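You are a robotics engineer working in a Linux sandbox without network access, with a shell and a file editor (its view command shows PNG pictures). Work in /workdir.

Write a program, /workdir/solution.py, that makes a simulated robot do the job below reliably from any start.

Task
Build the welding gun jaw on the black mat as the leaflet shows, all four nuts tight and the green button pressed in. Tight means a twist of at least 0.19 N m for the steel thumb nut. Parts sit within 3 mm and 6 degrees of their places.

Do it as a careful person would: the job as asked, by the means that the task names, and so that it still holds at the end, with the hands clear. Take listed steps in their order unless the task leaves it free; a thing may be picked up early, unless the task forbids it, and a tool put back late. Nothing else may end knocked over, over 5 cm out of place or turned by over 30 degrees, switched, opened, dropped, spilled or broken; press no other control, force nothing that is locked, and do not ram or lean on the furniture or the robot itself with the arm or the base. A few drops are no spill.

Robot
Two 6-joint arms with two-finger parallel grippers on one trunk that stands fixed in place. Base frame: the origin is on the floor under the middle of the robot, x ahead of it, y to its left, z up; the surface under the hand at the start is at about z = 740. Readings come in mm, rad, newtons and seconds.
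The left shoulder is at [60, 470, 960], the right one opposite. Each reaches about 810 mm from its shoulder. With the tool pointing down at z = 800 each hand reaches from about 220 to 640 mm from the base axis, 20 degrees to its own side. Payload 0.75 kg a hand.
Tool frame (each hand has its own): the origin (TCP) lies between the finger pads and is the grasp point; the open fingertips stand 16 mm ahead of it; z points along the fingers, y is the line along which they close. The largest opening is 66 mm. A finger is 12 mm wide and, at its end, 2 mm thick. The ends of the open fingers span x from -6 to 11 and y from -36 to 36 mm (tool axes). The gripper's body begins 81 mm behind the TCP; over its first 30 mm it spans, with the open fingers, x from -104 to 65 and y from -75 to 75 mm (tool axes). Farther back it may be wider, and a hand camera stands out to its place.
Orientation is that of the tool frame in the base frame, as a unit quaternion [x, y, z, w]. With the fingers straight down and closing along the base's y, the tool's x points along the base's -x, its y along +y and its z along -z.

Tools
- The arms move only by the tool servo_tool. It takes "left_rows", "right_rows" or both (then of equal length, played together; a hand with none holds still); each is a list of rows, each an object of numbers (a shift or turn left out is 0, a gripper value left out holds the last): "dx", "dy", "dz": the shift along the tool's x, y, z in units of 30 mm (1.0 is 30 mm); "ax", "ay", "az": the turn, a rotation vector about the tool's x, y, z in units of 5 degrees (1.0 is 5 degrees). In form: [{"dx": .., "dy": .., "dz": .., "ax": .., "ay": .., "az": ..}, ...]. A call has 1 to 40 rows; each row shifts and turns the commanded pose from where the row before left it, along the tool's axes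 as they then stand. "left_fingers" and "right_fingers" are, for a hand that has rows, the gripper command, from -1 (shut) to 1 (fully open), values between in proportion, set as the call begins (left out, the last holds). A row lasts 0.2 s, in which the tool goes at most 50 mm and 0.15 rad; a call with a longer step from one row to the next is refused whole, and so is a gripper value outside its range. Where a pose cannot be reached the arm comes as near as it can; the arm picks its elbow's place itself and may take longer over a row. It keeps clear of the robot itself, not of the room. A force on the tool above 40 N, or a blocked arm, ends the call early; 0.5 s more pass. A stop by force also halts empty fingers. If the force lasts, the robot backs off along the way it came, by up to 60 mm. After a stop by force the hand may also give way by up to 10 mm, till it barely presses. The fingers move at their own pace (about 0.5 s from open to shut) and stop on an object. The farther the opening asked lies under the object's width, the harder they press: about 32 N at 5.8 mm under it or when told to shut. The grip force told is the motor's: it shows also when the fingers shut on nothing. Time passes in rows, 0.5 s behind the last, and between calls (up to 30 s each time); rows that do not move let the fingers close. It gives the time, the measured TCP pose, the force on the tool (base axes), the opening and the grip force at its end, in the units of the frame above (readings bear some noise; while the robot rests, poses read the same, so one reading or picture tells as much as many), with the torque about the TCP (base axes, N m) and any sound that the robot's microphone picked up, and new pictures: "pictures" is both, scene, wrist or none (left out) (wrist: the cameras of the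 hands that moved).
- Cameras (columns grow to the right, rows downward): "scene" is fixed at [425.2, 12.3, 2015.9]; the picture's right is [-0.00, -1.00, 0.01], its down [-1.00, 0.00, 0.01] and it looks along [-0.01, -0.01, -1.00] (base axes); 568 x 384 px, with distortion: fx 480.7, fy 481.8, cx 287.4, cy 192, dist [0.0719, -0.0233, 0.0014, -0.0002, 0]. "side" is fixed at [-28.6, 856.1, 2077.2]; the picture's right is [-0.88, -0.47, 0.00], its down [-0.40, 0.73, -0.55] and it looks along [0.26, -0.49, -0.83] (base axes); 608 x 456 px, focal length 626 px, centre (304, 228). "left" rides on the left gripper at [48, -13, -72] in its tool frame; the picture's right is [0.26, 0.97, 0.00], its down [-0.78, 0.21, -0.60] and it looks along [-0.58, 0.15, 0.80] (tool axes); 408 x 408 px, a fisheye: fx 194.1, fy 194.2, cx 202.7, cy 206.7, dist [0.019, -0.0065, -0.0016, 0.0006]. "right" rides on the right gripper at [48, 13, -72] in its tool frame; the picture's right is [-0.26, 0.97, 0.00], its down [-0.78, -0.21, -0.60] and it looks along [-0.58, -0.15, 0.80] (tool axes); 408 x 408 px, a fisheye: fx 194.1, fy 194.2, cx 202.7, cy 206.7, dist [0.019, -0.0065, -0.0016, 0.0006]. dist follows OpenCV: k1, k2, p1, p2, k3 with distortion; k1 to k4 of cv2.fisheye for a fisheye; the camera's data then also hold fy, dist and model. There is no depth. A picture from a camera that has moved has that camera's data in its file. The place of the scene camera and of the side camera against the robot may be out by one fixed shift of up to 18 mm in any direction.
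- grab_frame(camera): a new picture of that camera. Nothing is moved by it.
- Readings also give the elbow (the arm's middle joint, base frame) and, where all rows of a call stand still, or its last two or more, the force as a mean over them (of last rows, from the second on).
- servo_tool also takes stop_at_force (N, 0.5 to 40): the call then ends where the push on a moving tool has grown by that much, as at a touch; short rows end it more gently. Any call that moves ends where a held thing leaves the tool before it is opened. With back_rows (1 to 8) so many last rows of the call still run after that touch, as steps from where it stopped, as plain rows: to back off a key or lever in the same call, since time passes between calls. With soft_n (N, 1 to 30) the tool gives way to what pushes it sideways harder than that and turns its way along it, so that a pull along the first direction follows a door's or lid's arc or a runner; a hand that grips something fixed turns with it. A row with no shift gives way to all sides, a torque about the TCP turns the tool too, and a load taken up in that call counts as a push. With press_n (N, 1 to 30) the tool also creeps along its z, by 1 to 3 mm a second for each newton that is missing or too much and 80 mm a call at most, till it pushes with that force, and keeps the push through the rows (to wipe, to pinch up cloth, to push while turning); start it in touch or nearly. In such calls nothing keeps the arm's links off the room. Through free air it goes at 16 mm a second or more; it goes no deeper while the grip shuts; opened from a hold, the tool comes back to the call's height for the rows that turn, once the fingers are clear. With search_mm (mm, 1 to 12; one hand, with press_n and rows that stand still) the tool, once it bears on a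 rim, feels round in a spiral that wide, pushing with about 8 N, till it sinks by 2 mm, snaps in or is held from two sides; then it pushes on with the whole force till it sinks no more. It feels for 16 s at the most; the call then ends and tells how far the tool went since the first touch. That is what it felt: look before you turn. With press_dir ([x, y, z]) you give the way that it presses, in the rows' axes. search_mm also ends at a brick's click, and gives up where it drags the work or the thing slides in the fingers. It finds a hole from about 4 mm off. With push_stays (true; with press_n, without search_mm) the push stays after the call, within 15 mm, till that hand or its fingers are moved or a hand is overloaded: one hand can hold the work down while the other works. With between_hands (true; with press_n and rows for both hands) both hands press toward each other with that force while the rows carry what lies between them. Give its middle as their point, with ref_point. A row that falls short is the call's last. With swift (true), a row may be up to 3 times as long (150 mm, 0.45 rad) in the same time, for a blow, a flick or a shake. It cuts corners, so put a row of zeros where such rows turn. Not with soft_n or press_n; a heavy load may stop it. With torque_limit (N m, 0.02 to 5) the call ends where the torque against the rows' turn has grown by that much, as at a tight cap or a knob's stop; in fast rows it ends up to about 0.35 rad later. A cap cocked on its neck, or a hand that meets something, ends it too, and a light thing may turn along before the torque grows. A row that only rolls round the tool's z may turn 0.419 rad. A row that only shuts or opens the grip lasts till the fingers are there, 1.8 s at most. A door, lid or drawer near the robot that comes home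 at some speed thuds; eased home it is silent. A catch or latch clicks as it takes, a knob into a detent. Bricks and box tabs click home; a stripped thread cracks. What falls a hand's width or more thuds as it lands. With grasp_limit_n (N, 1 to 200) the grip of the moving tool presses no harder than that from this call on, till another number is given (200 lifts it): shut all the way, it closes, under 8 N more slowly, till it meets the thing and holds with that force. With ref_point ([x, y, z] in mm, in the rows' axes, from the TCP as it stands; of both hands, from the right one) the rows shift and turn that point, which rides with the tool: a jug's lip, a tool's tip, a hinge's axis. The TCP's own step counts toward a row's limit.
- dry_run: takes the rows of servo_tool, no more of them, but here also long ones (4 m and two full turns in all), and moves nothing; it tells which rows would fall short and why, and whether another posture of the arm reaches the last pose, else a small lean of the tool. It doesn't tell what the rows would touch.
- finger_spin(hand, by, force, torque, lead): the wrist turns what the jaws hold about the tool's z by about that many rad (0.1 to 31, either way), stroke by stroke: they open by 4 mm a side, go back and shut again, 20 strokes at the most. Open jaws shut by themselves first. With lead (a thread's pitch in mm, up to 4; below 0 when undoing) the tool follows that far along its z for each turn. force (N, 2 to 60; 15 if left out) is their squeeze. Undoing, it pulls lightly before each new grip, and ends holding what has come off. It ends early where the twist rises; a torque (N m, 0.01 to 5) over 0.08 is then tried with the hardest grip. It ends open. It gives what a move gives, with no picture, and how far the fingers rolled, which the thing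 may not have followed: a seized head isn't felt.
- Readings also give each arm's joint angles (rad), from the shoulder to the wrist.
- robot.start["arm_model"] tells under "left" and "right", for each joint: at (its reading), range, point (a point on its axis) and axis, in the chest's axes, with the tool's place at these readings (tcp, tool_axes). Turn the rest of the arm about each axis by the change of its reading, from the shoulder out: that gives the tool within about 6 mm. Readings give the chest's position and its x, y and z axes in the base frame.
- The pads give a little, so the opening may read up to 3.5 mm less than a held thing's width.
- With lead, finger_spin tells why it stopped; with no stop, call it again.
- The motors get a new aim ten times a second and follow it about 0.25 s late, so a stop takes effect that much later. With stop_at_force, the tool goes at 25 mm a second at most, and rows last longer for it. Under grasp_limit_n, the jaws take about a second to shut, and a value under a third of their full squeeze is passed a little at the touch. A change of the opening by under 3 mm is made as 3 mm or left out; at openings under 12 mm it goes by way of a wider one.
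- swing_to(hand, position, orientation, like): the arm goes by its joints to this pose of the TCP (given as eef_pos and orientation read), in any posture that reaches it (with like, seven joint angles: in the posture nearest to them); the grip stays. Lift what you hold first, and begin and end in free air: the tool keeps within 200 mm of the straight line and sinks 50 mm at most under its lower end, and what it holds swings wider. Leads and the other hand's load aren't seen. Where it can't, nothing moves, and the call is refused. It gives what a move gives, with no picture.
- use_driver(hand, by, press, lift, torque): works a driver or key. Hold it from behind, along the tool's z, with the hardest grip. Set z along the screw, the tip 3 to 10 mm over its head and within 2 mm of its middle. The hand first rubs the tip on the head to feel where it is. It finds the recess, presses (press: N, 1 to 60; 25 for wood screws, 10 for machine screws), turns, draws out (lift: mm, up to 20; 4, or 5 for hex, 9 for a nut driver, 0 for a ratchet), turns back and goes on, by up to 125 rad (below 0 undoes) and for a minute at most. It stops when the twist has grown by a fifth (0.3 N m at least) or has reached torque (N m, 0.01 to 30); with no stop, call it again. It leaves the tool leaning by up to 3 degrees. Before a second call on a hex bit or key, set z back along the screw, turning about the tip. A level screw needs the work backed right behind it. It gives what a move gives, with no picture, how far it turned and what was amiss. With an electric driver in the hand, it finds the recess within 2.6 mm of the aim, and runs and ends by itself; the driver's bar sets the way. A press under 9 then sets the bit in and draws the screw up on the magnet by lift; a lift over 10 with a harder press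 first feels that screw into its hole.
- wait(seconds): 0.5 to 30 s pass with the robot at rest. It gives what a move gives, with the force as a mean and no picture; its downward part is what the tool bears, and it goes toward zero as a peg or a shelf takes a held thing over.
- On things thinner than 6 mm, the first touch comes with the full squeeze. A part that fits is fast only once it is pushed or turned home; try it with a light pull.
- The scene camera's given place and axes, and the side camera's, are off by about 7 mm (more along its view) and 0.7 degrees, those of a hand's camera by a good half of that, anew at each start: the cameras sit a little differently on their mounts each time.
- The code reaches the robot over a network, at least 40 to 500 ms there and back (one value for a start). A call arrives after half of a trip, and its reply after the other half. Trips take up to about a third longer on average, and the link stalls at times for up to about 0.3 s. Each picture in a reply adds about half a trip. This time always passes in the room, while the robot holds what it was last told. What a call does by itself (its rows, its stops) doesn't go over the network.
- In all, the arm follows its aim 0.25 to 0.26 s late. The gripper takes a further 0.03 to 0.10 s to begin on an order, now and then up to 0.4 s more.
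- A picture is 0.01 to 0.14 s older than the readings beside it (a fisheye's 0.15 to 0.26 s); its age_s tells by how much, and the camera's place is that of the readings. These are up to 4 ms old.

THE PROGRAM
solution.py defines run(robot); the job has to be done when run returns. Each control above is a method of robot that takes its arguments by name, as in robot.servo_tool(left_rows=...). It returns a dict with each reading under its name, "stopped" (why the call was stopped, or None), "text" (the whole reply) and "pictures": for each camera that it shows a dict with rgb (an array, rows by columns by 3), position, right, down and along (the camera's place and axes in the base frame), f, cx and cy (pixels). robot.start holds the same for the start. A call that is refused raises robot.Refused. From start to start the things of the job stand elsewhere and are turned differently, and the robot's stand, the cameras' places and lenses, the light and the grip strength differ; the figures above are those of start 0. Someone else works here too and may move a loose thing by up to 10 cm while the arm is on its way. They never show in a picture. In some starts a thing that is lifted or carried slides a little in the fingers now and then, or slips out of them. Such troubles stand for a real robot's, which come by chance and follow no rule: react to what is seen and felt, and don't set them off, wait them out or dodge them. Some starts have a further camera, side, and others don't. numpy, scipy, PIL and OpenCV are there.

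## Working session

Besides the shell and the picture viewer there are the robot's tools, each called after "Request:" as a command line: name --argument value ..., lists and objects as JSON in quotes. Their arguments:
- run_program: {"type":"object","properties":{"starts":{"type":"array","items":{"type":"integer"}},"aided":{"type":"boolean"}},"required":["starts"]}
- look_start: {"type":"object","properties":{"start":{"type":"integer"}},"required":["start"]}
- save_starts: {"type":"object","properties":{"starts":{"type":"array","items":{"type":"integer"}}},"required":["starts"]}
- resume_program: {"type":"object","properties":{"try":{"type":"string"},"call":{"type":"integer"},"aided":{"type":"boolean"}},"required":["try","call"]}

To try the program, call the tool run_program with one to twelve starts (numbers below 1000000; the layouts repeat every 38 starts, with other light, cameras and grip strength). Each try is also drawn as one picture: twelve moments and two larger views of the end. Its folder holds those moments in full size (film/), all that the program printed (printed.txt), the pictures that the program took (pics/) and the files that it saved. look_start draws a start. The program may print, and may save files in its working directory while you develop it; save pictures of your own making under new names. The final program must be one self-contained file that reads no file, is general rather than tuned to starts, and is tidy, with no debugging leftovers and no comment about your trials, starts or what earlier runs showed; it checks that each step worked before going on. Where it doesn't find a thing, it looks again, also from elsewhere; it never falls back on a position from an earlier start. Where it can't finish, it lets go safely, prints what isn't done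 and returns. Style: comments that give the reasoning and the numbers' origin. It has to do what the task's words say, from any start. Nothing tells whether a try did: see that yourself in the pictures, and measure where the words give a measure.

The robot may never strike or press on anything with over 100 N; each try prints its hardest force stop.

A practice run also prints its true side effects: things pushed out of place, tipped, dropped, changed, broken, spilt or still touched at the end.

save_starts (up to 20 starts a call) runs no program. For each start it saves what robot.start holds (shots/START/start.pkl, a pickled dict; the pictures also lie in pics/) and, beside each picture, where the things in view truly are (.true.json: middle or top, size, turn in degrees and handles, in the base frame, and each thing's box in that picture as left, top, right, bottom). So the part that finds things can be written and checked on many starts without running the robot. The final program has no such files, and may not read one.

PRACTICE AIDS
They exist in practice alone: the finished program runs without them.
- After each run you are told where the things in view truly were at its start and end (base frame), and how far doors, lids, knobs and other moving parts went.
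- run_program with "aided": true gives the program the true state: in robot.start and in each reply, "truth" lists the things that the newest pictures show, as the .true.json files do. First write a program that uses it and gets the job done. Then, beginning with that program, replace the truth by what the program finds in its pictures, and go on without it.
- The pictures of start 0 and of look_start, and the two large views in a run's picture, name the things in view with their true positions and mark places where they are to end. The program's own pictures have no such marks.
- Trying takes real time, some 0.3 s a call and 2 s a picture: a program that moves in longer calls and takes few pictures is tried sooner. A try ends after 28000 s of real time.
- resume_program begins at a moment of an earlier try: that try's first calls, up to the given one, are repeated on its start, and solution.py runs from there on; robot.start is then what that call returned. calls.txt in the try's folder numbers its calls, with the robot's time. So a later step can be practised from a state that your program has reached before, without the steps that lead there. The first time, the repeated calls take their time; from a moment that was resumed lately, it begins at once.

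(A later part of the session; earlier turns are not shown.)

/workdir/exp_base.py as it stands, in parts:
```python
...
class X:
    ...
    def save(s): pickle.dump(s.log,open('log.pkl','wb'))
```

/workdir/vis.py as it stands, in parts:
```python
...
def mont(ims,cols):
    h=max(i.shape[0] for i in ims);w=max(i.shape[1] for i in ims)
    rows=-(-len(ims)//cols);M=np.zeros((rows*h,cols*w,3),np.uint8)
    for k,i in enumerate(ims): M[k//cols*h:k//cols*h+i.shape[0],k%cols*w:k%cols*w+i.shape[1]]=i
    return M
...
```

Request:
run_program --starts '[0,4,5,7,8,9,11,12,16,29,31,33]'

```text
start 0: the program ran to its end; ended at 417 s after 98 calls; force stops 0; side effects: none; picture: runs/038_start0/film.png
truly, at the start (base frame, mm): brown insulating strip middle [347.0, -335.0, 755.0], turned -81.0 degrees; white insulating sleeve middle [719.0, 367.0, 755.0], turned 10.0 degrees; white thrust washer middle [630.0, 337.0, 769.0], turned -90.0 degrees; brown insulating washer middle [630.0, 187.0, 768.0], turned -90.0 degrees; brown insulating strip middle [405.0, -326.0, 755.0], turned -81.0 degrees; white insulating sleeve middle [351.0, 378.0, 773.0], turned 22.0 degrees; white thrust washer middle [630.0, 262.0, 769.0], turned -90.0 degrees; brown insulating washer middle [575.0, 187.0, 768.0], turned -90.0 degrees; straight copper arm middle [383.0, -45.0, 749.0], turned -106.0 degrees; brass pivot bush middle [394.0, 166.0, 749.0], turned 56.0 degrees; hooked copper arm middle [361.0, 273.0, 749.0], turned -92.0 degrees; small air cylinder middle [467.0, -346.0, 754.0], turned -96.0 degrees; steel link pin middle [660.0, 388.0, 751.0], turned 123.0 degrees; black spacer middle [481.0, 134.0, 749.0], turned 95.0 degrees; blue handle plate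 middle [617.0, -384.0, 760.0], turned -160.0 degrees; green trigger button middle [671.0, 88.0, 749.0], turned 108.0 degrees
truly, at the end (base frame, mm): brown insulating strip middle [347.0, -335.0, 755.0], turned -81.0 degrees; white insulating sleeve middle [719.0, 367.0, 755.0], turned 10.0 degrees; white thrust washer middle [630.0, 337.0, 769.0], turned -90.0 degrees; brown insulating washer middle [630.0, 187.0, 768.0], turned -90.0 degrees; brown insulating strip middle [405.0, -326.0, 755.0], turned -81.0 degrees; white insulating sleeve middle [351.0, 378.0, 773.0], turned 22.0 degrees; white thrust washer middle [630.0, 262.0, 769.0], turned -90.0 degrees; brown insulating washer middle [575.0, 187.0, 768.0], turned -90.0 degrees; straight copper arm middle [383.0, -45.0, 749.0], turned -106.0 degrees; brass pivot bush middle [394.0, 166.0, 749.0], turned 56.0 degrees; hooked copper arm middle [361.0, 273.0, 749.0], turned -92.0 degrees; small air cylinder middle [467.0, -346.0, 754.0], turned -96.0 degrees; steel link pin middle [660.0, 388.0, 751.0], turned 123.0 degrees; black spacer middle [481.0, 134.0, 749.0], turned 95.0 degrees; blue handle plate middle [617.0, -384.0, 760.0], turned -160.0 degrees; green trigger button middle [671.0, 88.0, 749.0], turned 108.0 degrees
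stock 319 [] 20

start 4: the program ran to its end; ended at 148 s after 34 calls; force stops 0; side effects: none; picture: runs/038_start4/film.png
truly, at the start (base frame, mm): brown insulating strip middle [385.0, -355.0, 755.0], turned -102.0 degrees; white insulating sleeve middle [429.0, 173.0, 755.0], turned -57.0 degrees; white thrust washer middle [630.0, 337.0, 769.0], turned -90.0 degrees; brown insulating washer middle [630.0, 187.0, 768.0], turned -90.0 degrees; brown insulating strip middle [442.0, -368.0, 755.0], turned -102.0 degrees; white insulating sleeve middle [641.0, 417.0, 755.0], turned 100.0 degrees; white thrust washer middle [630.0, 262.0, 769.0], turned -90.0 degrees; brown insulating washer middle [575.0, 187.0, 768.0], turned -90.0 degrees; straight copper arm middle [373.0, -66.0, 749.0], turned -102.0 degrees; brass pivot bush middle [488.0, 180.0, 773.0], turned -20.0 degrees; hooked copper arm middle [380.0, 257.0, 749.0], turned -90.0 degrees; small air cylinder middle [525.0, -400.0, 754.0], turned -87.0 degrees; steel link pin middle [461.0, 441.0, 751.0], turned 115.0 degrees; black spacer middle [702.0, 241.0, 749.0], turned 159.0 degrees; blue handle plate middle [662.0, -441.0, 760.0], turned -122.0 degrees; green trigger button middle [700.0, 325.0, 749.0], turned -87.0 degrees
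truly, at the end (base frame, mm): brown insulating strip middle [385.0, -355.0, 755.0], turned -102.0 degrees; white thrust washer middle [630.0, 337.0, 769.0], turned -90.0 degrees; brown insulating washer middle [630.0, 187.0, 768.0], turned -90.0 degrees; brown insulating strip middle [442.0, -368.0, 755.0], turned -102.0 degrees; white insulating sleeve middle [641.0, 417.0, 755.0], turned 100.0 degrees; white thrust washer middle [630.0, 262.0, 769.0], turned -90.0 degrees; brown insulating washer middle [575.0, 187.0, 768.0], turned -90.0 degrees; straight copper arm middle [373.0, -66.0, 749.0], turned -102.0 degrees; hooked copper arm middle [380.0, 257.0, 749.0], turned -90.0 degrees; small air cylinder middle [525.0, -400.0, 754.0], turned -87.0 degrees; steel link pin middle [461.0, 441.0, 751.0], turned 115.0 degrees; black spacer middle [702.0, 241.0, 749.0], turned 159.0 degrees; blue handle plate middle [662.0, -441.0, 760.0], turned -122.0 degrees; green trigger button middle [700.0, 325.0, 749.0], turned -87.0 degrees; steel thumb nut middle [387.0, 270.0, 751.0], turned -66.0 degrees; steel thumb nut middle [438.0, 43.0, 748.0], turned -178.0 degrees
stock 53 [] 20

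start 5: the program ran to its end; ended at 1228 s after 309 calls; force stops 0; side effects: none; picture: runs/038_start5/film.png
truly, at the start (base frame, mm): brown insulating strip middle [223.0, -327.0, 744.0], turned 16.0 degrees; white insulating sleeve middle [267.0, 387.0, 756.0], turned 122.0 degrees; white thrust washer middle [559.0, 393.0, 769.0], turned -92.0 degrees; brown insulating washer middle [554.0, 243.0, 768.0], turned -92.0 degrees; brown insulating strip middle [322.0, -475.0, 743.0], turned -81.0 degrees; white insulating sleeve middle [624.0, 387.0, 755.0], turned -79.0 degrees; white thrust washer middle [556.0, 318.0, 769.0], turned -92.0 degrees; brown insulating washer middle [499.0, 245.0, 768.0], turned -92.0 degrees; straight copper arm middle [273.0, 36.0, 749.0], turned -90.0 degrees; brass pivot bush middle [516.0, 193.0, 749.0], turned 0.0 degrees; hooked copper arm middle [291.0, 353.0, 749.0], turned -83.0 degrees; small air cylinder middle [314.0, -239.0, 754.0], turned -179.0 degrees; steel link pin middle [453.0, 470.0, 751.0], turned -172.0 degrees; black spacer middle [454.0, 231.0, 767.0], turned 160.0 degrees; blue handle plate middle [496.0, -358.0, 760.0], turned -63.0 degrees; green trigger button middle [559.0, 51.0, 749.0], turned 125.0 degrees
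truly, at the end (base frame, mm): brown insulating strip middle [223.0, -327.0, 744.0], turned 16.0 degrees; white insulating sleeve middle [267.0, 387.0, 756.0], turned 122.0 degrees; white thrust washer middle [559.0, 393.0, 769.0], turned -92.0 degrees; brown insulating washer middle [554.0, 243.0, 768.0], turned -92.0 degrees; brown insulating strip middle [322.0, -475.0, 743.0], turned -81.0 degrees; white insulating sleeve middle [624.0, 387.0, 755.0], turned -79.0 degrees; white thrust washer middle [556.0, 318.0, 769.0], turned -92.0 degrees; brown insulating washer middle [499.0, 245.0, 768.0], turned -92.0 degrees; straight copper arm middle [273.0, 36.0, 749.0], turned -90.0 degrees; brass pivot bush middle [516.0, 193.0, 749.0], turned 0.0 degrees; hooked copper arm middle [291.0, 353.0, 749.0], turned -83.0 degrees; small air cylinder middle [314.0, -239.0, 754.0], turned -179.0 degrees; steel link pin middle [453.0, 470.0, 751.0], turned -172.0 degrees; black spacer middle [454.0, 231.0, 767.0], turned 160.0 degrees; blue handle plate middle [496.0, -358.0, 760.0], turned -63.0 degrees; green trigger button middle [559.0, 51.0, 749.0], turned 125.0 degrees
stock 1138 ['white sleeve'] 21

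start 7: the program ran to its end; ended at 346 s after 92 calls; force stops 0; side effects: none; picture: runs/038_start7/film.png
truly, at the start (base frame, mm): brown insulating strip middle [368.0, -297.0, 755.0], turned -90.0 degrees; white insulating sleeve middle [578.0, 377.0, 773.0], turned 71.0 degrees; white thrust washer middle [630.0, 437.0, 769.0], turned -90.0 degrees; brown insulating washer middle [630.0, 287.0, 768.0], turned -90.0 degrees; brown insulating strip middle [426.0, -297.0, 755.0], turned -90.0 degrees; white insulating sleeve middle [511.0, 423.0, 773.0], turned -95.0 degrees; white thrust washer middle [630.0, 362.0, 769.0], turned -90.0 degrees; brown insulating washer middle [575.0, 287.0, 768.0], turned -90.0 degrees; straight copper arm middle [403.0, -19.0, 749.0], turned -75.0 degrees; brass pivot bush middle [348.0, 357.0, 773.0], turned -156.0 degrees; hooked copper arm middle [384.0, 329.0, 749.0], turned -89.0 degrees; small air cylinder middle [526.0, -245.0, 754.0], turned -115.0 degrees; steel link pin middle [489.0, 229.0, 747.0], turned 173.0 degrees; black spacer middle [354.0, 168.0, 749.0], turned 114.0 degrees; blue handle plate middle [720.0, -283.0, 760.0], turned 143.0 degrees; green trigger button middle [710.0, 397.0, 749.0], turned -130.0 degrees
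truly, at the end (base frame, mm): brown insulating strip middle [368.0, -297.0, 755.0], turned -90.0 degrees; white insulating sleeve middle [578.0, 377.0, 773.0], turned 71.0 degrees; white thrust washer middle [630.0, 437.0, 769.0], turned -90.0 degrees; brown insulating washer middle [630.0, 287.0, 768.0], turned -90.0 degrees; brown insulating strip middle [426.0, -297.0, 755.0], turned -90.0 degrees; white insulating sleeve middle [511.0, 423.0, 773.0], turned -95.0 degrees; white thrust washer middle [630.0, 362.0, 769.0], turned -90.0 degrees; brown insulating washer middle [575.0, 287.0, 768.0], turned -90.0 degrees; straight copper arm middle [403.0, -19.0, 749.0], turned -75.0 degrees; brass pivot bush middle [348.0, 357.0, 773.0], turned -156.0 degrees; hooked copper arm middle [384.0, 329.0, 749.0], turned -89.0 degrees; small air cylinder middle [526.0, -245.0, 754.0], turned -115.0 degrees; steel link pin middle [489.0, 229.0, 747.0], turned 173.0 degrees; black spacer middle [354.0, 168.0, 749.0], turned 114.0 degrees; blue handle plate middle [720.0, -283.0, 760.0], turned 143.0 degrees; green trigger button middle [710.0, 397.0, 749.0], turned -130.0 degrees
stock 260 [] 20

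start 8: the program ran to its end; ended at 715 s after 170 calls; force stops 0; side effects: none; picture: runs/038_start8/film.png
truly, at the start (base frame, mm): brown insulating strip middle [262.0, -240.0, 755.0], turned -100.0 degrees; white insulating sleeve middle [345.0, 139.0, 755.0], turned -148.0 degrees; white thrust washer middle [530.0, 387.0, 769.0], turned -90.0 degrees; brown insulating washer middle [530.0, 237.0, 768.0], turned -90.0 degrees; brown insulating strip middle [320.0, -251.0, 755.0], turned -100.0 degrees; white insulating sleeve middle [225.0, 384.0, 773.0], turned -166.0 degrees; white thrust washer middle [530.0, 312.0, 769.0], turned -90.0 degrees; brown insulating washer middle [475.0, 237.0, 768.0], turned -90.0 degrees; straight copper arm middle [292.0, -5.0, 749.0], turned -90.0 degrees; brass pivot bush middle [601.0, 296.0, 755.0], turned 29.0 degrees; hooked copper arm middle [257.0, 348.0, 749.0], turned -90.0 degrees; small air cylinder middle [383.0, -336.0, 754.0], turned -88.0 degrees; steel link pin middle [646.0, 417.0, 751.0], turned -162.0 degrees; black spacer middle [320.0, 173.0, 749.0], turned 72.0 degrees; blue handle plate middle [510.0, -342.0, 760.0], turned -74.0 degrees; green trigger button middle [283.0, 168.0, 749.0], turned 112.0 degrees
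truly, at the end (base frame, mm): brown insulating strip middle [262.0, -240.0, 755.0], turned -100.0 degrees; white insulating sleeve middle [345.0, 139.0, 755.0], turned -148.0 degrees; white thrust washer middle [530.0, 387.0, 769.0], turned -90.0 degrees; brown insulating washer middle [530.0, 237.0, 768.0], turned -90.0 degrees; brown insulating strip middle [320.0, -251.0, 755.0], turned -100.0 degrees; white insulating sleeve middle [225.0, 384.0, 773.0], turned -166.0 degrees; white thrust washer middle [530.0, 312.0, 769.0], turned -90.0 degrees; brown insulating washer middle [475.0, 237.0, 768.0], turned -90.0 degrees; straight copper arm middle [292.0, -5.0, 749.0], turned -90.0 degrees; brass pivot bush middle [601.0, 296.0, 755.0], turned 29.0 degrees; hooked copper arm middle [257.0, 348.0, 749.0], turned -90.0 degrees; small air cylinder middle [383.0, -336.0, 754.0], turned -88.0 degrees; steel link pin middle [646.0, 417.0, 751.0], turned -162.0 degrees; black spacer middle [320.0, 173.0, 749.0], turned 72.0 degrees; blue handle plate middle [510.0, -342.0, 760.0], turned -74.0 degrees; green trigger button middle [283.0, 168.0, 749.0], turned 112.0 degrees
stock 620 [] 20

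start 9: the program ran to its end; ended at 133 s after 30 calls; force stops 0; side effects: none; picture: runs/038_start9/film.png
truly, at the start (base frame, mm): brown insulating strip middle [351.0, -326.0, 755.0], turned -91.0 degrees; white insulating sleeve middle [712.0, 254.0, 755.0], turned 72.0 degrees; white thrust washer middle [630.0, 337.0, 769.0], turned -90.0 degrees; brown insulating washer middle [630.0, 187.0, 768.0], turned -90.0 degrees; brown insulating strip middle [409.0, -327.0, 755.0], turned -91.0 degrees; white insulating sleeve middle [433.0, 203.0, 755.0], turned 156.0 degrees; white thrust washer middle [630.0, 262.0, 769.0], turned -90.0 degrees; brown insulating washer middle [575.0, 187.0, 768.0], turned -90.0 degrees; straight copper arm middle [406.0, -99.0, 749.0], turned -79.0 degrees; brass pivot bush middle [660.0, 418.0, 755.0], turned 16.0 degrees; hooked copper arm middle [372.0, 266.0, 749.0], turned -87.0 degrees; small air cylinder middle [466.0, -363.0, 754.0], turned -87.0 degrees; steel link pin middle [461.0, 408.0, 751.0], turned -67.0 degrees; black spacer middle [611.0, 397.0, 749.0], turned -130.0 degrees; blue handle plate middle [639.0, -414.0, 760.0], turned 157.0 degrees; green trigger button middle [566.0, 415.0, 749.0], turned -150.0 degrees
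truly, at the end (base frame, mm): brown insulating strip middle [351.0, -326.0, 755.0], turned -91.0 degrees; white insulating sleeve middle [712.0, 254.0, 755.0], turned 72.0 degrees; white thrust washer middle [630.0, 337.0, 769.0], turned -90.0 degrees; brown insulating washer middle [630.0, 187.0, 768.0], turned -90.0 degrees; brown insulating strip middle [409.0, -327.0, 755.0], turned -91.0 degrees; white insulating sleeve middle [433.0, 203.0, 755.0], turned 156.0 degrees; white thrust washer middle [630.0, 262.0, 769.0], turned -90.0 degrees; brown insulating washer middle [575.0, 187.0, 768.0], turned -90.0 degrees; straight copper arm middle [406.0, -99.0, 749.0], turned -79.0 degrees; brass pivot bush middle [660.0, 418.0, 755.0], turned 16.0 degrees; hooked copper arm middle [372.0, 266.0, 749.0], turned -87.0 degrees; small air cylinder middle [466.0, -363.0, 754.0], turned -87.0 degrees; steel link pin middle [461.0, 408.0, 751.0], turned -67.0 degrees; black spacer middle [611.0, 397.0, 749.0], turned -130.0 degrees; blue handle plate middle [639.0, -414.0, 760.0], turned 157.0 degrees; green trigger button middle [566.0, 415.0, 749.0], turned -150.0 degrees
stock 39 [] 20

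start 11: the program ran to its end; ended at 131 s after 32 calls; force stops 0; side effects: none; picture: runs/038_start11/film.png
truly, at the start (base frame, mm): brown insulating strip middle [348.0, -219.0, 755.0], turned -93.0 degrees; white insulating sleeve middle [719.0, 424.0, 755.0], turned 65.0 degrees; white thrust washer middle [630.0, 437.0, 769.0], turned -90.0 degrees; brown insulating washer middle [630.0, 287.0, 768.0], turned -90.0 degrees; brown insulating strip middle [406.0, -221.0, 755.0], turned -93.0 degrees; white insulating sleeve middle [578.0, 493.0, 755.0], turned 125.0 degrees; white thrust washer middle [630.0, 362.0, 769.0], turned -90.0 degrees; brown insulating washer middle [575.0, 287.0, 768.0], turned -90.0 degrees; straight copper arm middle [359.0, 35.0, 749.0], turned -86.0 degrees; brass pivot bush middle [447.0, 101.0, 755.0], turned 156.0 degrees; hooked copper arm middle [380.0, 357.0, 749.0], turned -90.0 degrees; small air cylinder middle [473.0, -237.0, 754.0], turned -88.0 degrees; steel link pin middle [508.0, 539.0, 751.0], turned 18.0 degrees; black spacer middle [371.0, 190.0, 749.0], turned -67.0 degrees; blue handle plate middle [631.0, -266.0, 760.0], turned 171.0 degrees; green trigger button middle [713.0, 485.0, 749.0], turned 93.0 degrees
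truly, at the end (base frame, mm): brown insulating strip middle [348.0, -219.0, 755.0], turned -93.0 degrees; white insulating sleeve middle [719.0, 424.0, 755.0], turned 65.0 degrees; white thrust washer middle [630.0, 437.0, 769.0], turned -90.0 degrees; brown insulating washer middle [630.0, 287.0, 768.0], turned -90.0 degrees; brown insulating strip middle [406.0, -221.0, 755.0], turned -93.0 degrees; white insulating sleeve middle [578.0, 493.0, 755.0], turned 125.0 degrees; white thrust washer middle [630.0, 362.0, 769.0], turned -90.0 degrees; brown insulating washer middle [575.0, 287.0, 768.0], turned -90.0 degrees; straight copper arm middle [359.0, 35.0, 749.0], turned -86.0 degrees; brass pivot bush middle [447.0, 101.0, 755.0], turned 156.0 degrees; hooked copper arm middle [380.0, 357.0, 749.0], turned -90.0 degrees; small air cylinder middle [473.0, -237.0, 754.0], turned -88.0 degrees; steel link pin middle [508.0, 539.0, 751.0], turned 18.0 degrees; black spacer middle [371.0, 190.0, 749.0], turned -67.0 degrees; blue handle plate middle [631.0, -266.0, 760.0], turned 171.0 degrees; green trigger button middle [713.0, 485.0, 749.0], turned 93.0 degrees
stock 45 [] 20

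start 12: the program ran to its end; ended at 167 s after 38 calls; force stops 0; side effects: none; picture: runs/038_start12/film.png
truly, at the start (base frame, mm): brown insulating strip middle [343.0, -239.0, 755.0], turned -90.0 degrees; white insulating sleeve middle [554.0, 586.0, 755.0], turned 26.0 degrees; white thrust washer middle [616.0, 504.0, 769.0], turned -91.0 degrees; brown insulating washer middle [614.0, 354.0, 768.0], turned -91.0 degrees; brown insulating strip middle [401.0, -239.0, 755.0], turned -90.0 degrees; white insulating sleeve middle [688.0, 512.0, 755.0], turned -16.0 degrees; white thrust washer middle [615.0, 429.0, 769.0], turned -91.0 degrees; brown insulating washer middle [559.0, 355.0, 768.0], turned -91.0 degrees; straight copper arm middle [366.0, 80.0, 749.0], turned -86.0 degrees; brass pivot bush middle [394.0, 541.0, 749.0], turned 91.0 degrees; hooked copper arm middle [365.0, 428.0, 749.0], turned -91.0 degrees; small air cylinder middle [472.0, -210.0, 754.0], turned -93.0 degrees; steel link pin middle [675.0, 290.0, 751.0], turned -65.0 degrees; black spacer middle [516.0, 554.0, 749.0], turned 27.0 degrees; blue handle plate middle [602.0, -180.0, 760.0], turned -171.0 degrees; green trigger button middle [722.0, 358.0, 749.0], turned -36.0 degrees
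truly, at the end (base frame, mm): brown insulating strip middle [343.0, -239.0, 755.0], turned -90.0 degrees; white insulating sleeve middle [554.0, 586.0, 755.0], turned 26.0 degrees; white thrust washer middle [616.0, 504.0, 769.0], turned -91.0 degrees; brown insulating washer middle [614.0, 354.0, 768.0], turned -91.0 degrees; brown insulating strip middle [401.0, -239.0, 755.0], turned -90.0 degrees; white insulating sleeve middle [688.0, 512.0, 755.0], turned -16.0 degrees; white thrust washer middle [615.0, 429.0, 769.0], turned -91.0 degrees; brown insulating washer middle [559.0, 355.0, 768.0], turned -91.0 degrees; straight copper arm middle [366.0, 80.0, 749.0], turned -86.0 degrees; brass pivot bush middle [394.0, 541.0, 749.0], turned 91.0 degrees; hooked copper arm middle [365.0, 428.0, 749.0], turned -91.0 degrees; small air cylinder middle [472.0, -210.0, 754.0], turned -93.0 degrees; steel link pin middle [675.0, 290.0, 751.0], turned -65.0 degrees; black spacer middle [516.0, 554.0, 749.0], turned 27.0 degrees; blue handle plate middle [602.0, -180.0, 760.0], turned -171.0 degrees; green trigger button middle [722.0, 358.0, 749.0], turned -36.0 degrees
stock 72 [] 20

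start 16: the program ran to its end; ended at 398 s after 90 calls; force stops 0; side effects: none; picture: runs/038_start16/film.png
truly, at the start (base frame, mm): brown insulating strip middle [319.0, -252.0, 755.0], turned -97.0 degrees; white insulating sleeve middle [441.0, 552.0, 755.0], turned -33.0 degrees; white thrust washer middle [530.0, 487.0, 769.0], turned -90.0 degrees; brown insulating washer middle [530.0, 337.0, 768.0], turned -90.0 degrees; brown insulating strip middle [377.0, -260.0, 755.0], turned -97.0 degrees; white insulating sleeve middle [622.0, 483.0, 755.0], turned 129.0 degrees; white thrust washer middle [530.0, 412.0, 769.0], turned -90.0 degrees; brown insulating washer middle [475.0, 337.0, 768.0], turned -90.0 degrees; straight copper arm middle [278.0, 28.0, 749.0], turned -92.0 degrees; brass pivot bush middle [397.0, 350.0, 773.0], turned -55.0 degrees; hooked copper arm middle [276.0, 400.0, 749.0], turned -91.0 degrees; small air cylinder middle [587.0, -68.0, 754.0], turned 94.0 degrees; steel link pin middle [440.0, 604.0, 751.0], turned -129.0 degrees; black spacer middle [227.0, 423.0, 749.0], turned 45.0 degrees; blue handle plate middle [561.0, -270.0, 760.0], turned -119.0 degrees; green trigger button middle [390.0, 273.0, 752.0], turned -32.0 degrees
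truly, at the end (base frame, mm): brown insulating strip middle [319.0, -252.0, 755.0], turned -97.0 degrees; white insulating sleeve middle [441.0, 552.0, 755.0], turned -33.0 degrees; white thrust washer middle [530.0, 487.0, 769.0], turned -90.0 degrees; brown insulating washer middle [530.0, 337.0, 768.0], turned -90.0 degrees; brown insulating strip middle [377.0, -260.0, 755.0], turned -97.0 degrees; white insulating sleeve middle [622.0, 483.0, 755.0], turned 129.0 degrees; white thrust washer middle [530.0, 412.0, 769.0], turned -90.0 degrees; brown insulating washer middle [475.0, 337.0, 768.0], turned -90.0 degrees; straight copper arm middle [278.0, 28.0, 749.0], turned -92.0 degrees; brass pivot bush middle [397.0, 350.0, 773.0], turned -55.0 degrees; hooked copper arm middle [276.0, 400.0, 749.0], turned -91.0 degrees; small air cylinder middle [587.0, -68.0, 754.0], turned 94.0 degrees; steel link pin middle [452.0, 650.0, 746.0], turned -167.0 degrees; black spacer middle [227.0, 423.0, 749.0], turned 45.0 degrees; blue handle plate middle [561.0, -270.0, 760.0], turned -119.0 degrees; green trigger button middle [390.0, 273.0, 752.0], turned -32.0 degrees
stock 296 [] 20

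start 29: the program ran to its end; ended at 143 s after 34 calls; force stops 0; side effects: none; picture: runs/038_start29/film.png
truly, at the start (base frame, mm): brown insulating strip middle [392.0, -427.0, 755.0], turned -106.0 degrees; white insulating sleeve middle [481.0, 167.0, 773.0], turned 149.0 degrees; white thrust washer middle [630.0, 287.0, 769.0], turned -90.0 degrees; brown insulating washer middle [630.0, 137.0, 768.0], turned -90.0 degrees; brown insulating strip middle [448.0, -444.0, 755.0], turned -106.0 degrees; white insulating sleeve middle [329.0, 4.0, 755.0], turned 42.0 degrees; white thrust washer middle [630.0, 212.0, 769.0], turned -90.0 degrees; brown insulating washer middle [575.0, 137.0, 768.0], turned -90.0 degrees; straight copper arm middle [411.0, -148.0, 749.0], turned -76.0 degrees; brass pivot bush middle [682.0, 344.0, 755.0], turned -85.0 degrees; hooked copper arm middle [355.0, 288.0, 749.0], turned -83.0 degrees; small air cylinder middle [517.0, -437.0, 754.0], turned -86.0 degrees; steel link pin middle [437.0, 64.0, 751.0], turned 33.0 degrees; black spacer middle [686.0, 107.0, 749.0], turned -93.0 degrees; blue handle plate middle [672.0, -474.0, 760.0], turned 82.0 degrees; green trigger button middle [678.0, -100.0, 749.0], turned 174.0 degrees
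truly, at the end (base frame, mm): brown insulating strip middle [392.0, -427.0, 755.0], turned -106.0 degrees; white insulating sleeve middle [481.0, 167.0, 773.0], turned 149.0 degrees; white thrust washer middle [630.0, 287.0, 769.0], turned -90.0 degrees; brown insulating washer middle [630.0, 137.0, 768.0], turned -90.0 degrees; brown insulating strip middle [448.0, -444.0, 755.0], turned -106.0 degrees; white insulating sleeve middle [329.0, 4.0, 755.0], turned 42.0 degrees; white thrust washer middle [630.0, 212.0, 769.0], turned -90.0 degrees; brown insulating washer middle [575.0, 137.0, 768.0], turned -90.0 degrees; straight copper arm middle [411.0, -148.0, 749.0], turned -76.0 degrees; brass pivot bush middle [682.0, 344.0, 755.0], turned -85.0 degrees; hooked copper arm middle [355.0, 288.0, 749.0], turned -83.0 degrees; small air cylinder middle [517.0, -437.0, 754.0], turned -86.0 degrees; steel link pin middle [437.0, 64.0, 751.0], turned 33.0 degrees; black spacer middle [686.0, 107.0, 749.0], turned -93.0 degrees; blue handle plate middle [672.0, -474.0, 760.0], turned 82.0 degrees; green trigger button middle [678.0, -100.0, 749.0], turned 174.0 degrees
stock 52 [] 20

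start 31: the program ran to its end; ended at 157 s after 38 calls; force stops 0; side effects: none; picture: runs/038_start31/film.png
truly, at the start (base frame, mm): brown insulating strip middle [353.0, -421.0, 755.0], turned -99.0 degrees; white insulating sleeve middle [571.0, 348.0, 755.0], turned 79.0 degrees; white thrust washer middle [630.0, 287.0, 769.0], turned -90.0 degrees; brown insulating washer middle [630.0, 137.0, 768.0], turned -90.0 degrees; brown insulating strip middle [410.0, -430.0, 755.0], turned -99.0 degrees; white insulating sleeve middle [518.0, 211.0, 773.0], turned 20.0 degrees; white thrust washer middle [630.0, 212.0, 769.0], turned -90.0 degrees; brown insulating washer middle [575.0, 137.0, 768.0], turned -90.0 degrees; straight copper arm middle [375.0, -167.0, 749.0], turned -80.0 degrees; brass pivot bush middle [355.0, -79.0, 773.0], turned 20.0 degrees; hooked copper arm middle [371.0, 184.0, 749.0], turned -89.0 degrees; small air cylinder middle [481.0, -427.0, 754.0], turned -89.0 degrees; steel link pin middle [400.0, 20.0, 751.0], turned 132.0 degrees; black spacer middle [366.0, 103.0, 749.0], turned 91.0 degrees; blue handle plate middle [606.0, -446.0, 760.0], turned -178.0 degrees; green trigger button middle [519.0, 341.0, 749.0], turned 14.0 degrees
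truly, at the end (base frame, mm): brown insulating strip middle [353.0, -421.0, 755.0], turned -99.0 degrees; white insulating sleeve middle [571.0, 348.0, 755.0], turned 79.0 degrees; white thrust washer middle [630.0, 287.0, 769.0], turned -90.0 degrees; brown insulating washer middle [630.0, 137.0, 768.0], turned -90.0 degrees; brown insulating strip middle [410.0, -430.0, 755.0], turned -99.0 degrees; white insulating sleeve middle [518.0, 211.0, 773.0], turned 20.0 degrees; white thrust washer middle [630.0, 212.0, 769.0], turned -90.0 degrees; brown insulating washer middle [575.0, 137.0, 768.0], turned -90.0 degrees; straight copper arm middle [375.0, -167.0, 749.0], turned -80.0 degrees; brass pivot bush middle [355.0, -79.0, 773.0], turned 20.0 degrees; hooked copper arm middle [371.0, 184.0, 749.0], turned -89.0 degrees; small air cylinder middle [481.0, -427.0, 754.0], turned -89.0 degrees; steel link pin middle [400.0, 20.0, 751.0], turned 132.0 degrees; black spacer middle [366.0, 103.0, 749.0], turned 91.0 degrees; blue handle plate middle [606.0, -446.0, 760.0], turned -178.0 degrees; green trigger button middle [519.0, 341.0, 749.0], turned 14.0 degrees
stock 70 [] 20

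start 33: the program ran to its end; ended at 162 s after 38 calls; force stops 0; side effects: none; picture: runs/038_start33/film.png
truly, at the start (base frame, mm): brown insulating strip middle [252.0, -284.0, 755.0], turned -87.0 degrees; white insulating sleeve middle [252.0, 286.0, 763.0], turned 107.0 degrees; white thrust washer middle [563.0, 328.0, 769.0], turned -94.0 degrees; brown insulating washer middle [554.0, 178.0, 768.0], turned -94.0 degrees; brown insulating strip middle [309.0, -281.0, 755.0], turned -87.0 degrees; white insulating sleeve middle [389.0, 425.0, 755.0], turned -16.0 degrees; white thrust washer middle [558.0, 253.0, 769.0], turned -94.0 degrees; brown insulating washer middle [499.0, 182.0, 768.0], turned -94.0 degrees; straight copper arm middle [260.0, -50.0, 749.0], turned -95.0 degrees; brass pivot bush middle [277.0, 388.0, 755.0], turned 55.0 degrees; hooked copper arm middle [266.0, 244.0, 749.0], turned -95.0 degrees; small air cylinder middle [372.0, -338.0, 754.0], turned -91.0 degrees; steel link pin middle [625.0, 72.0, 751.0], turned 160.0 degrees; black spacer middle [426.0, 436.0, 749.0], turned -29.0 degrees; blue handle plate middle [525.0, -449.0, 760.0], turned -141.0 degrees; green trigger button middle [356.0, 400.0, 749.0], turned 2.0 degrees
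truly, at the end (base frame, mm): brown insulating strip middle [252.0, -284.0, 755.0], turned -87.0 degrees; white insulating sleeve middle [252.0, 286.0, 763.0], turned 107.0 degrees; white thrust washer middle [563.0, 328.0, 769.0], turned -94.0 degrees; brown insulating washer middle [554.0, 178.0, 768.0], turned -94.0 degrees; brown insulating strip middle [309.0, -281.0, 755.0], turned -87.0 degrees; white insulating sleeve middle [389.0, 425.0, 755.0], turned -16.0 degrees; white thrust washer middle [558.0, 253.0, 769.0], turned -94.0 degrees; brown insulating washer middle [499.0, 182.0, 768.0], turned -94.0 degrees; straight copper arm middle [260.0, -50.0, 749.0], turned -95.0 degrees; brass pivot bush middle [277.0, 388.0, 755.0], turned 55.0 degrees; hooked copper arm middle [266.0, 244.0, 749.0], turned -95.0 degrees; small air cylinder middle [372.0, -338.0, 754.0], turned -91.0 degrees; steel link pin middle [625.0, 72.0, 751.0], turned 160.0 degrees; black spacer middle [426.0, 436.0, 749.0], turned -29.0 degrees; blue handle plate middle [525.0, -449.0, 760.0], turned -141.0 degrees; green trigger button middle [356.0, 400.0, 749.0], turned 2.0 degrees
stock 71 [] 20
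```

```bash
cd /workdir; for s in 5; do echo "== $s"; grep -v '    o[0-9]' runs/038_start$s/log.txt | sed 's/confirm //; s/np.float64//g' | cut -c1-170 | head -50; done; for s in 0 7 8 16; do echo "== $s"; grep -v '    o[0-9]' runs/038_start$s/log.txt | grep -v "False" | sed 's/confirm //' | cut -c1-170 | sed '1d;$d' | head -20; grep -c False runs/038_start$s/log.txt; done
```

```text
== 5
[28 90s] [('plate', [458, 61, 774]), ('mat', [456, -3, 741]), ('tray', [482, 322, 753]), ('arm', [271, 40, 749]), ('arm', [291, 358, 749]), ('plate', [497, -356, 759]), (
[30 128s]   white sleeve True [625. 389. 754.] [('sleeve', 88, 0.98, 1)] cpu0.4
[32 138s]   thumb nut False [318. 397. 749.] [('pin', 19, 0.52, 69), ('nut', 18, 0.28, 111), ('pin', 17, 0.47, 69), ('pin', 16, 0.4, 87), ('pin', 15, 0.45, 146)] cpu1.3
[34 148s]   brown washer True [500. 247. 768.] [('washer', 103, 1.0, 2), ('washer', 87, 0.86, 17), ('washer', 67, 0.77, 42)] cpu1.2
[34 148s]   SEARCH thumb nut None
[36 155s]   thumb nut False [454. 234. 756.] [] cpu0.2
[38 163s]   thumb nut False [264. 274. 748.] [('nut', 72, 0.58, 1), ('nut', 69, 0.54, 85), ('nut', 63, 0.54, 179)] cpu0.4
[40 171s]   thumb nut False [262. 392. 756.] [] cpu0.2
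[44 184s]   thumb nut False [ 512. -274.  748.] [] cpu1.3
[46 193s]   thumb nut False [ 424. -324.  748.] [] cpu0.2
[48 200s]   thumb nut False [ 534. -326.  748.] [('pin', 10, 0.37, 147)] cpu1.3
[50 210s]   thumb nut False [ 282. -324.  748.] [('pin', 12, 0.43, 38), ('pin', 12, 0.47, 114), ('pin', 12, 0.44, 72), ('pin', 11, 0.43, 61), ('pin', 4, 0.44, 99)] cpu1.4
[52 218s]   thumb nut False [ 468. -410.  748.] [] cpu0.3
[90 369s]   thumb nut False [ 319. -345.  762.] [('pin', 7, 0.56, 150)] cpu1.1
[92 378s]   thumb nut False [ 480. -342.  756.] [] cpu0.2
[94 384s]   thumb nut False [ 482. -358.  766.] [] cpu0.2
[98 397s]   thumb nut False [446. 350. 756.] [] cpu0.2
[102 410s]   thumb nut False [ 524. -408.  748.] [] cpu0.3
[104 418s]   thumb nut False [ 238. -310.  756.] [('nut', 12, 0.28, 86), ('pin', 10, 0.28, 124), ('pin', 8, 0.32, 36), ('pin', 3, 0.23, 151), ('nut', -1, 0.24, 59)] cpu0.
[108 434s]   thumb nut False [446. 276. 756.] [] cpu0.2
[110 441s]   thumb nut False [267. 166. 770.] [('pin', 21, 1.0, 1), ('nut', 17, 0.41, 180), ('nut', 14, 0.41, 147), ('pin', 12, 0.97, 25), ('pin', 9, 0.54, 146)] cpu1.6
[112 448s]   thumb nut False [267. 136. 770.] [] cpu0.3
[114 454s]   thumb nut False [267. 106. 770.] [] cpu0.3
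[116 460s]   thumb nut False [267.  76. 770.] [('nut', 16, 0.47, 179), ('pin', 12, 0.97, 27), ('nut', 10, 0.51, 152), ('pin', 10, 0.53, 145), ('nut', 8, 0.49, 61)] cpu1.5
[118 468s]   thumb nut False [267.  46. 770.] [] cpu0.4
[120 477s]   thumb nut False [260. 452. 770.] [] cpu0.3
[122 484s]   thumb nut False [263. 422. 770.] [] cpu0.3
[124 490s]   thumb nut False [268. 367. 769.] [('sleeve', 0, 0.52, 85)] cpu0.4
[128 504s]   thumb nut False [ 316. -426.  756.] [('washer', 14, 0.48, 64)] cpu0.8
[132 520s]   thumb nut False [322. 256. 748.] [] cpu0.6
[136 536s]   thumb nut False [ 272. -296.  748.] [] cpu0.1
[140 551s]   thumb nut False [394. 354. 756.] [] cpu0.2
[142 561s]   thumb nut False [296. -66. 776.] [] cpu0.3
[171 691s]   thumb nut False [276.  19. 754.] [] cpu0.4
[173 702s]   thumb nut False [ 332. -520.  756.] [('washer', 5, 0.37, 58)] cpu0.7
[175 710s]   thumb nut False [ 236. -352.  748.] [('nut', 13, 0.6, 95), ('pin', 13, 0.43, 180), ('pin', 13, 0.51, 1), ('pin', 3, 0.32, 73), ('pin', 0, 0.37, 79)] cpu0.7
[179 724s]   thumb nut False [372. 436. 756.] [('pin', 4, 0.5, 120)] cpu1.1
[183 739s]   thumb nut False [ 220. -322.  748.] [] cpu0.2
[187 753s]   thumb nut False [394. 404. 766.] [] cpu1.2
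[189 761s]   thumb nut False [390. 248. 756.] [] cpu0.2
[191 769s]   thumb nut False [282. 360. 756.] [('pin', 9, 0.24, 66), ('pin', 2, 0.59, 70)] cpu1.5
[191 769s]   TROUBLE the thumb nut was not found
[194 774s]   SEARCH white sleeve None
[196 781s]   white sleeve False [392. 302. 763.] [] cpu1.2
[198 789s]   white sleeve False [498. 408. 763.] [] cpu1.0
[202 804s]   white sleeve False [ 226. -294.  755.] [('nut', 19, 0.48, 91), ('pin', 15, 0.36, 147), ('pin', 14, 0.53, 1), ('pin', 12, 0.32, 63), ('pin', -8, 0.2, 95)] cpu
[204 811s]   white sleeve False [ 398. -310.  755.] [('washer', -13, 0.6, 65)] cpu1.1
[208 825s]   white sleeve False [446. 410. 763.] [] cpu1.2
[210 834s]   white sleeve False [272. 466. 763.] [('pin', 3, 0.56, 26), ('pin', -1, 0.25, 71), ('pin', -2, 0.24, 63)] cpu0.9
[212 843s]   white sleeve False [498. 358. 763.] [] cpu1.2
== 0
[30 138s]   green button True [670.  85. 747.] [('button', 97, 0.93, 2), ('button', 73, 0.76, 84)] cpu0.5
[32 146s]   white sleeve True [720. 365. 754.] [('sleeve', 88, 0.93, 1)] cpu0.5
[36 168s]   link pin True [660. 386. 751.] [('pin', 55, 0.77, 1), ('nut', 32, 0.36, 92)] cpu0.5
[36 168s]   SEARCH thumb nut None
[98 417s]   found [array([449.,  29., 748.]), array([636., 428., 747.]), array([728., 225., 747.]), array([712., 282., 747.])]
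[98 417s] CHECKPOINT stock
9
== 7
[30 124s]   white sleeve True [580. 379. 772.] [('sleeve', 59, 0.94, 0)] cpu0.4
[34 140s]   link pin True [490. 231. 747.] [('pin', 31, 0.65, 67), ('pin', 29, 0.59, 67), ('nut', 16, 0.25, 80), ('pin', 14, 0.31, 1), ('nut', 10, 0.29, 1)] cpu0.5
[34 140s]   SEARCH thumb nut None
[92 346s]   found [array([357., -91., 747.]), array([562., 549., 749.]), array([668., 504., 747.]), array([381.,  60., 767.])]
[92 346s] CHECKPOINT stock
9
== 8
[30 134s]   link pin True [641. 422. 752.] [('pin', 63, 0.89, 1), ('nut', 29, 0.29, 91)] cpu0.4
[30 134s]   SEARCH white sleeve None
[170 714s]   white sleeve True [219. 384. 773.] [('sleeve', 22, 0.87, 0), ('nut', 9, 0.3, 180), ('nut', 8, 0.46, 87), ('pin', 7, 0.68, 33), ('pin', 3, 0.49, 155)] cpu1.2
[170 714s]   found [array([342., 140., 755.]), array([219., 384., 773.])]
[170 714s] CHECKPOINT stock
30
== 16
[32 150s]   SEARCH link pin None
[90 397s]   link pin True [459. 642. 746.] [('pin', 43, 0.75, 79), ('pin', 41, 0.85, 76), ('nut', 32, 0.35, 92), ('nut', 18, 0.31, 180)] cpu0.4
[90 397s]   found [array([459., 642., 746.])]
[90 397s] CHECKPOINT stock
12
```

```bash
cd /workdir; grep -n -E '^\[(3[5-9]|40) ' runs/038_start5/log.txt | cut -c1-120 | head -12; cat mo.py; grep -v '    o[0-9]' runs/038_start16/log.txt | cut -c1-130 | sed -n '2,18p'; head -1 runs/038_start16/log.txt | cut -c1-900
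```

```text
12:[35 152s]    o6 l 0.84 s1.9 n6 F[ 4.41 -2.85 -1.49] w65.9 z815 cpu0.1
13:[36 155s]    o7 l 0.91 s1.4 n6 F[ 4.08 -1.95 -1.52] w65.9 z817 cpu0.1
14:[36 155s]   confirm thumb nut False [454. 234. 756.] [] cpu0.2
15:[37 160s]    o8 l 0.77 s1.4 n5 F[ 3.09 -1.85 -1.73] w65.9 z807 cpu0.1
16:[38 163s]    o9 l 0.76 s1.5 n7 F[-2.77  2.36  0.58] w65.9 z809 cpu0.1
17:[38 163s]   confirm thumb nut False [264. 274. 748.] [('nut', 72, 0.58, 1), ('nut', 69, 0.54, 85), ('nut', 63, 0.54, 
18:[39 167s]    o10 l 0.68 s1.0 n3 F[ 3.28 -1.43 -2.03] w65.9 z817 cpu0.0
19:[40 171s]    o11 l 0.78 s2.1 n5 F[ 3.7  -1.17 -1.66] w65.9 z817 cpu0.1
20:[40 171s]   confirm thumb nut False [262. 392. 756.] [] cpu0.2
import sys,cv2,vis,glob
# mo.py run "3 4 5" [x0 x1 y0 y1] [cols]
run=glob.glob('runs/'+sys.argv[1]+'*')[0];c=list(map(int,sys.argv[3].split())) if len(sys.argv)>3 else [200,620,100,520]
ims=[]
for k in sys.argv[2].split():
    im=cv2.imread(f'{run}/o{int(k):03d}.jpg')[c[2]:c[3],c[0]:c[1],::-1].copy();cv2.putText(im,k,(4,16),0,.6,(255,255,0),2);ims.append(im)
vis.save('a',vis.mont(ims,int(sys.argv[4]) if len(sys.argv)>4 else 4))
[30 140s]   confirm thumb nut False [310. 432. 751.] [('nut', 22, 0.34, 122), ('nut', 17, 0.36, 59), ('pin', 16, 0.47, 153), ('pin
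[32 150s]   confirm link pin False [445. 597. 751.] [('pin', 23, 0.47, 1)] cpu0.3
[32 150s]   SEARCH link pin None
[34 160s]   confirm link pin False [242. 202. 759.] [('nut', 70, 0.83, 1), ('nut', 60, 0.62, 178), ('nut', 37, 0.49, 95)] cpu0.5
[36 170s]   confirm link pin False [598. 474. 779.] [] cpu0.2
[40 184s]   confirm link pin False [ 222. -524.  751.] [] cpu0.1
[42 194s]   confirm link pin False [ 494. -284.  751.] [] cpu0.3
[44 202s]   confirm link pin False [ 586. -322.  769.] [] cpu0.3
[46 209s]   confirm link pin False [ 544. -290.  751.] [] cpu0.2
[48 216s]   confirm link pin False [ 524. -330.  751.] [] cpu0.3
[52 231s]   confirm link pin False [422. 430. 759.] [] cpu1.4
[90 397s]   confirm link pin True [459. 642. 746.] [('pin', 43, 0.75, 79), ('pin', 41, 0.85, 76), ('nut', 32, 0.35, 92), ('nut', 1
[90 397s]   found [array([459., 642., 746.])]
[90 397s] CHECKPOINT stock
[90 397s] [('plate', [456, 149, 774], 0), ('mat', [454, 86, 741], 0), ('tray', [458, 403, 753], 0), ('arm', [273, 22, 749], 0), ('
[28 102s] [('plate', [456, 150, 774]), ('mat', [454, 86, 741]), ('tray', [457, 403, 753]), ('arm', [273, 22, 749]), ('arm', [278, 397, 749]), ('plate', [554, -281, 760]), ('strip', [313, -260, 755]), ('strip', [371, -268, 755]), ('cylinder', [584, -79, 753]), ('rack', [341, -264, 746]), ('leaflet', [759, 142, 869]), ('washer', [533, 403, 768]), ('washer', [534, 478, 768]), ('nut', [302, 544, 748]), ('bush', [399, 343, 772]), ('button', [391, 266, 750]), ('washer', [476, 328, 768]), ('washer', [532, 328, 768]), ('nut', [229, 301, 748]), ('sleeve', [445, 544, 755]), ('nut', [263, 494, 766]), ('spacer', [228, 419, 749]), ('sleeve', [627, 472, 754]), ('nut', [310, 432, 751]), ('pin', [445, 597, 751])] LACK []
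```

```bash
cd /workdir; python3 - <<'E'
import cv2,vis,glob
ims=[]
for r,ks in (('038_start5',(8,9,10,11)),('038_start16',(2,3,4,5))):
    for k in ks:
        im=cv2.imread(f'runs/{r}/o{k:03d}.jpg')[130:530,210:610,::-1].copy();cv2.putText(im,f'{r[4:]} {k}',(4,16),0,.6,(255,255,0),2);ims.append(im)
vis.save('a',vis.mont(ims,4))
E
```

```text
(no output)
```

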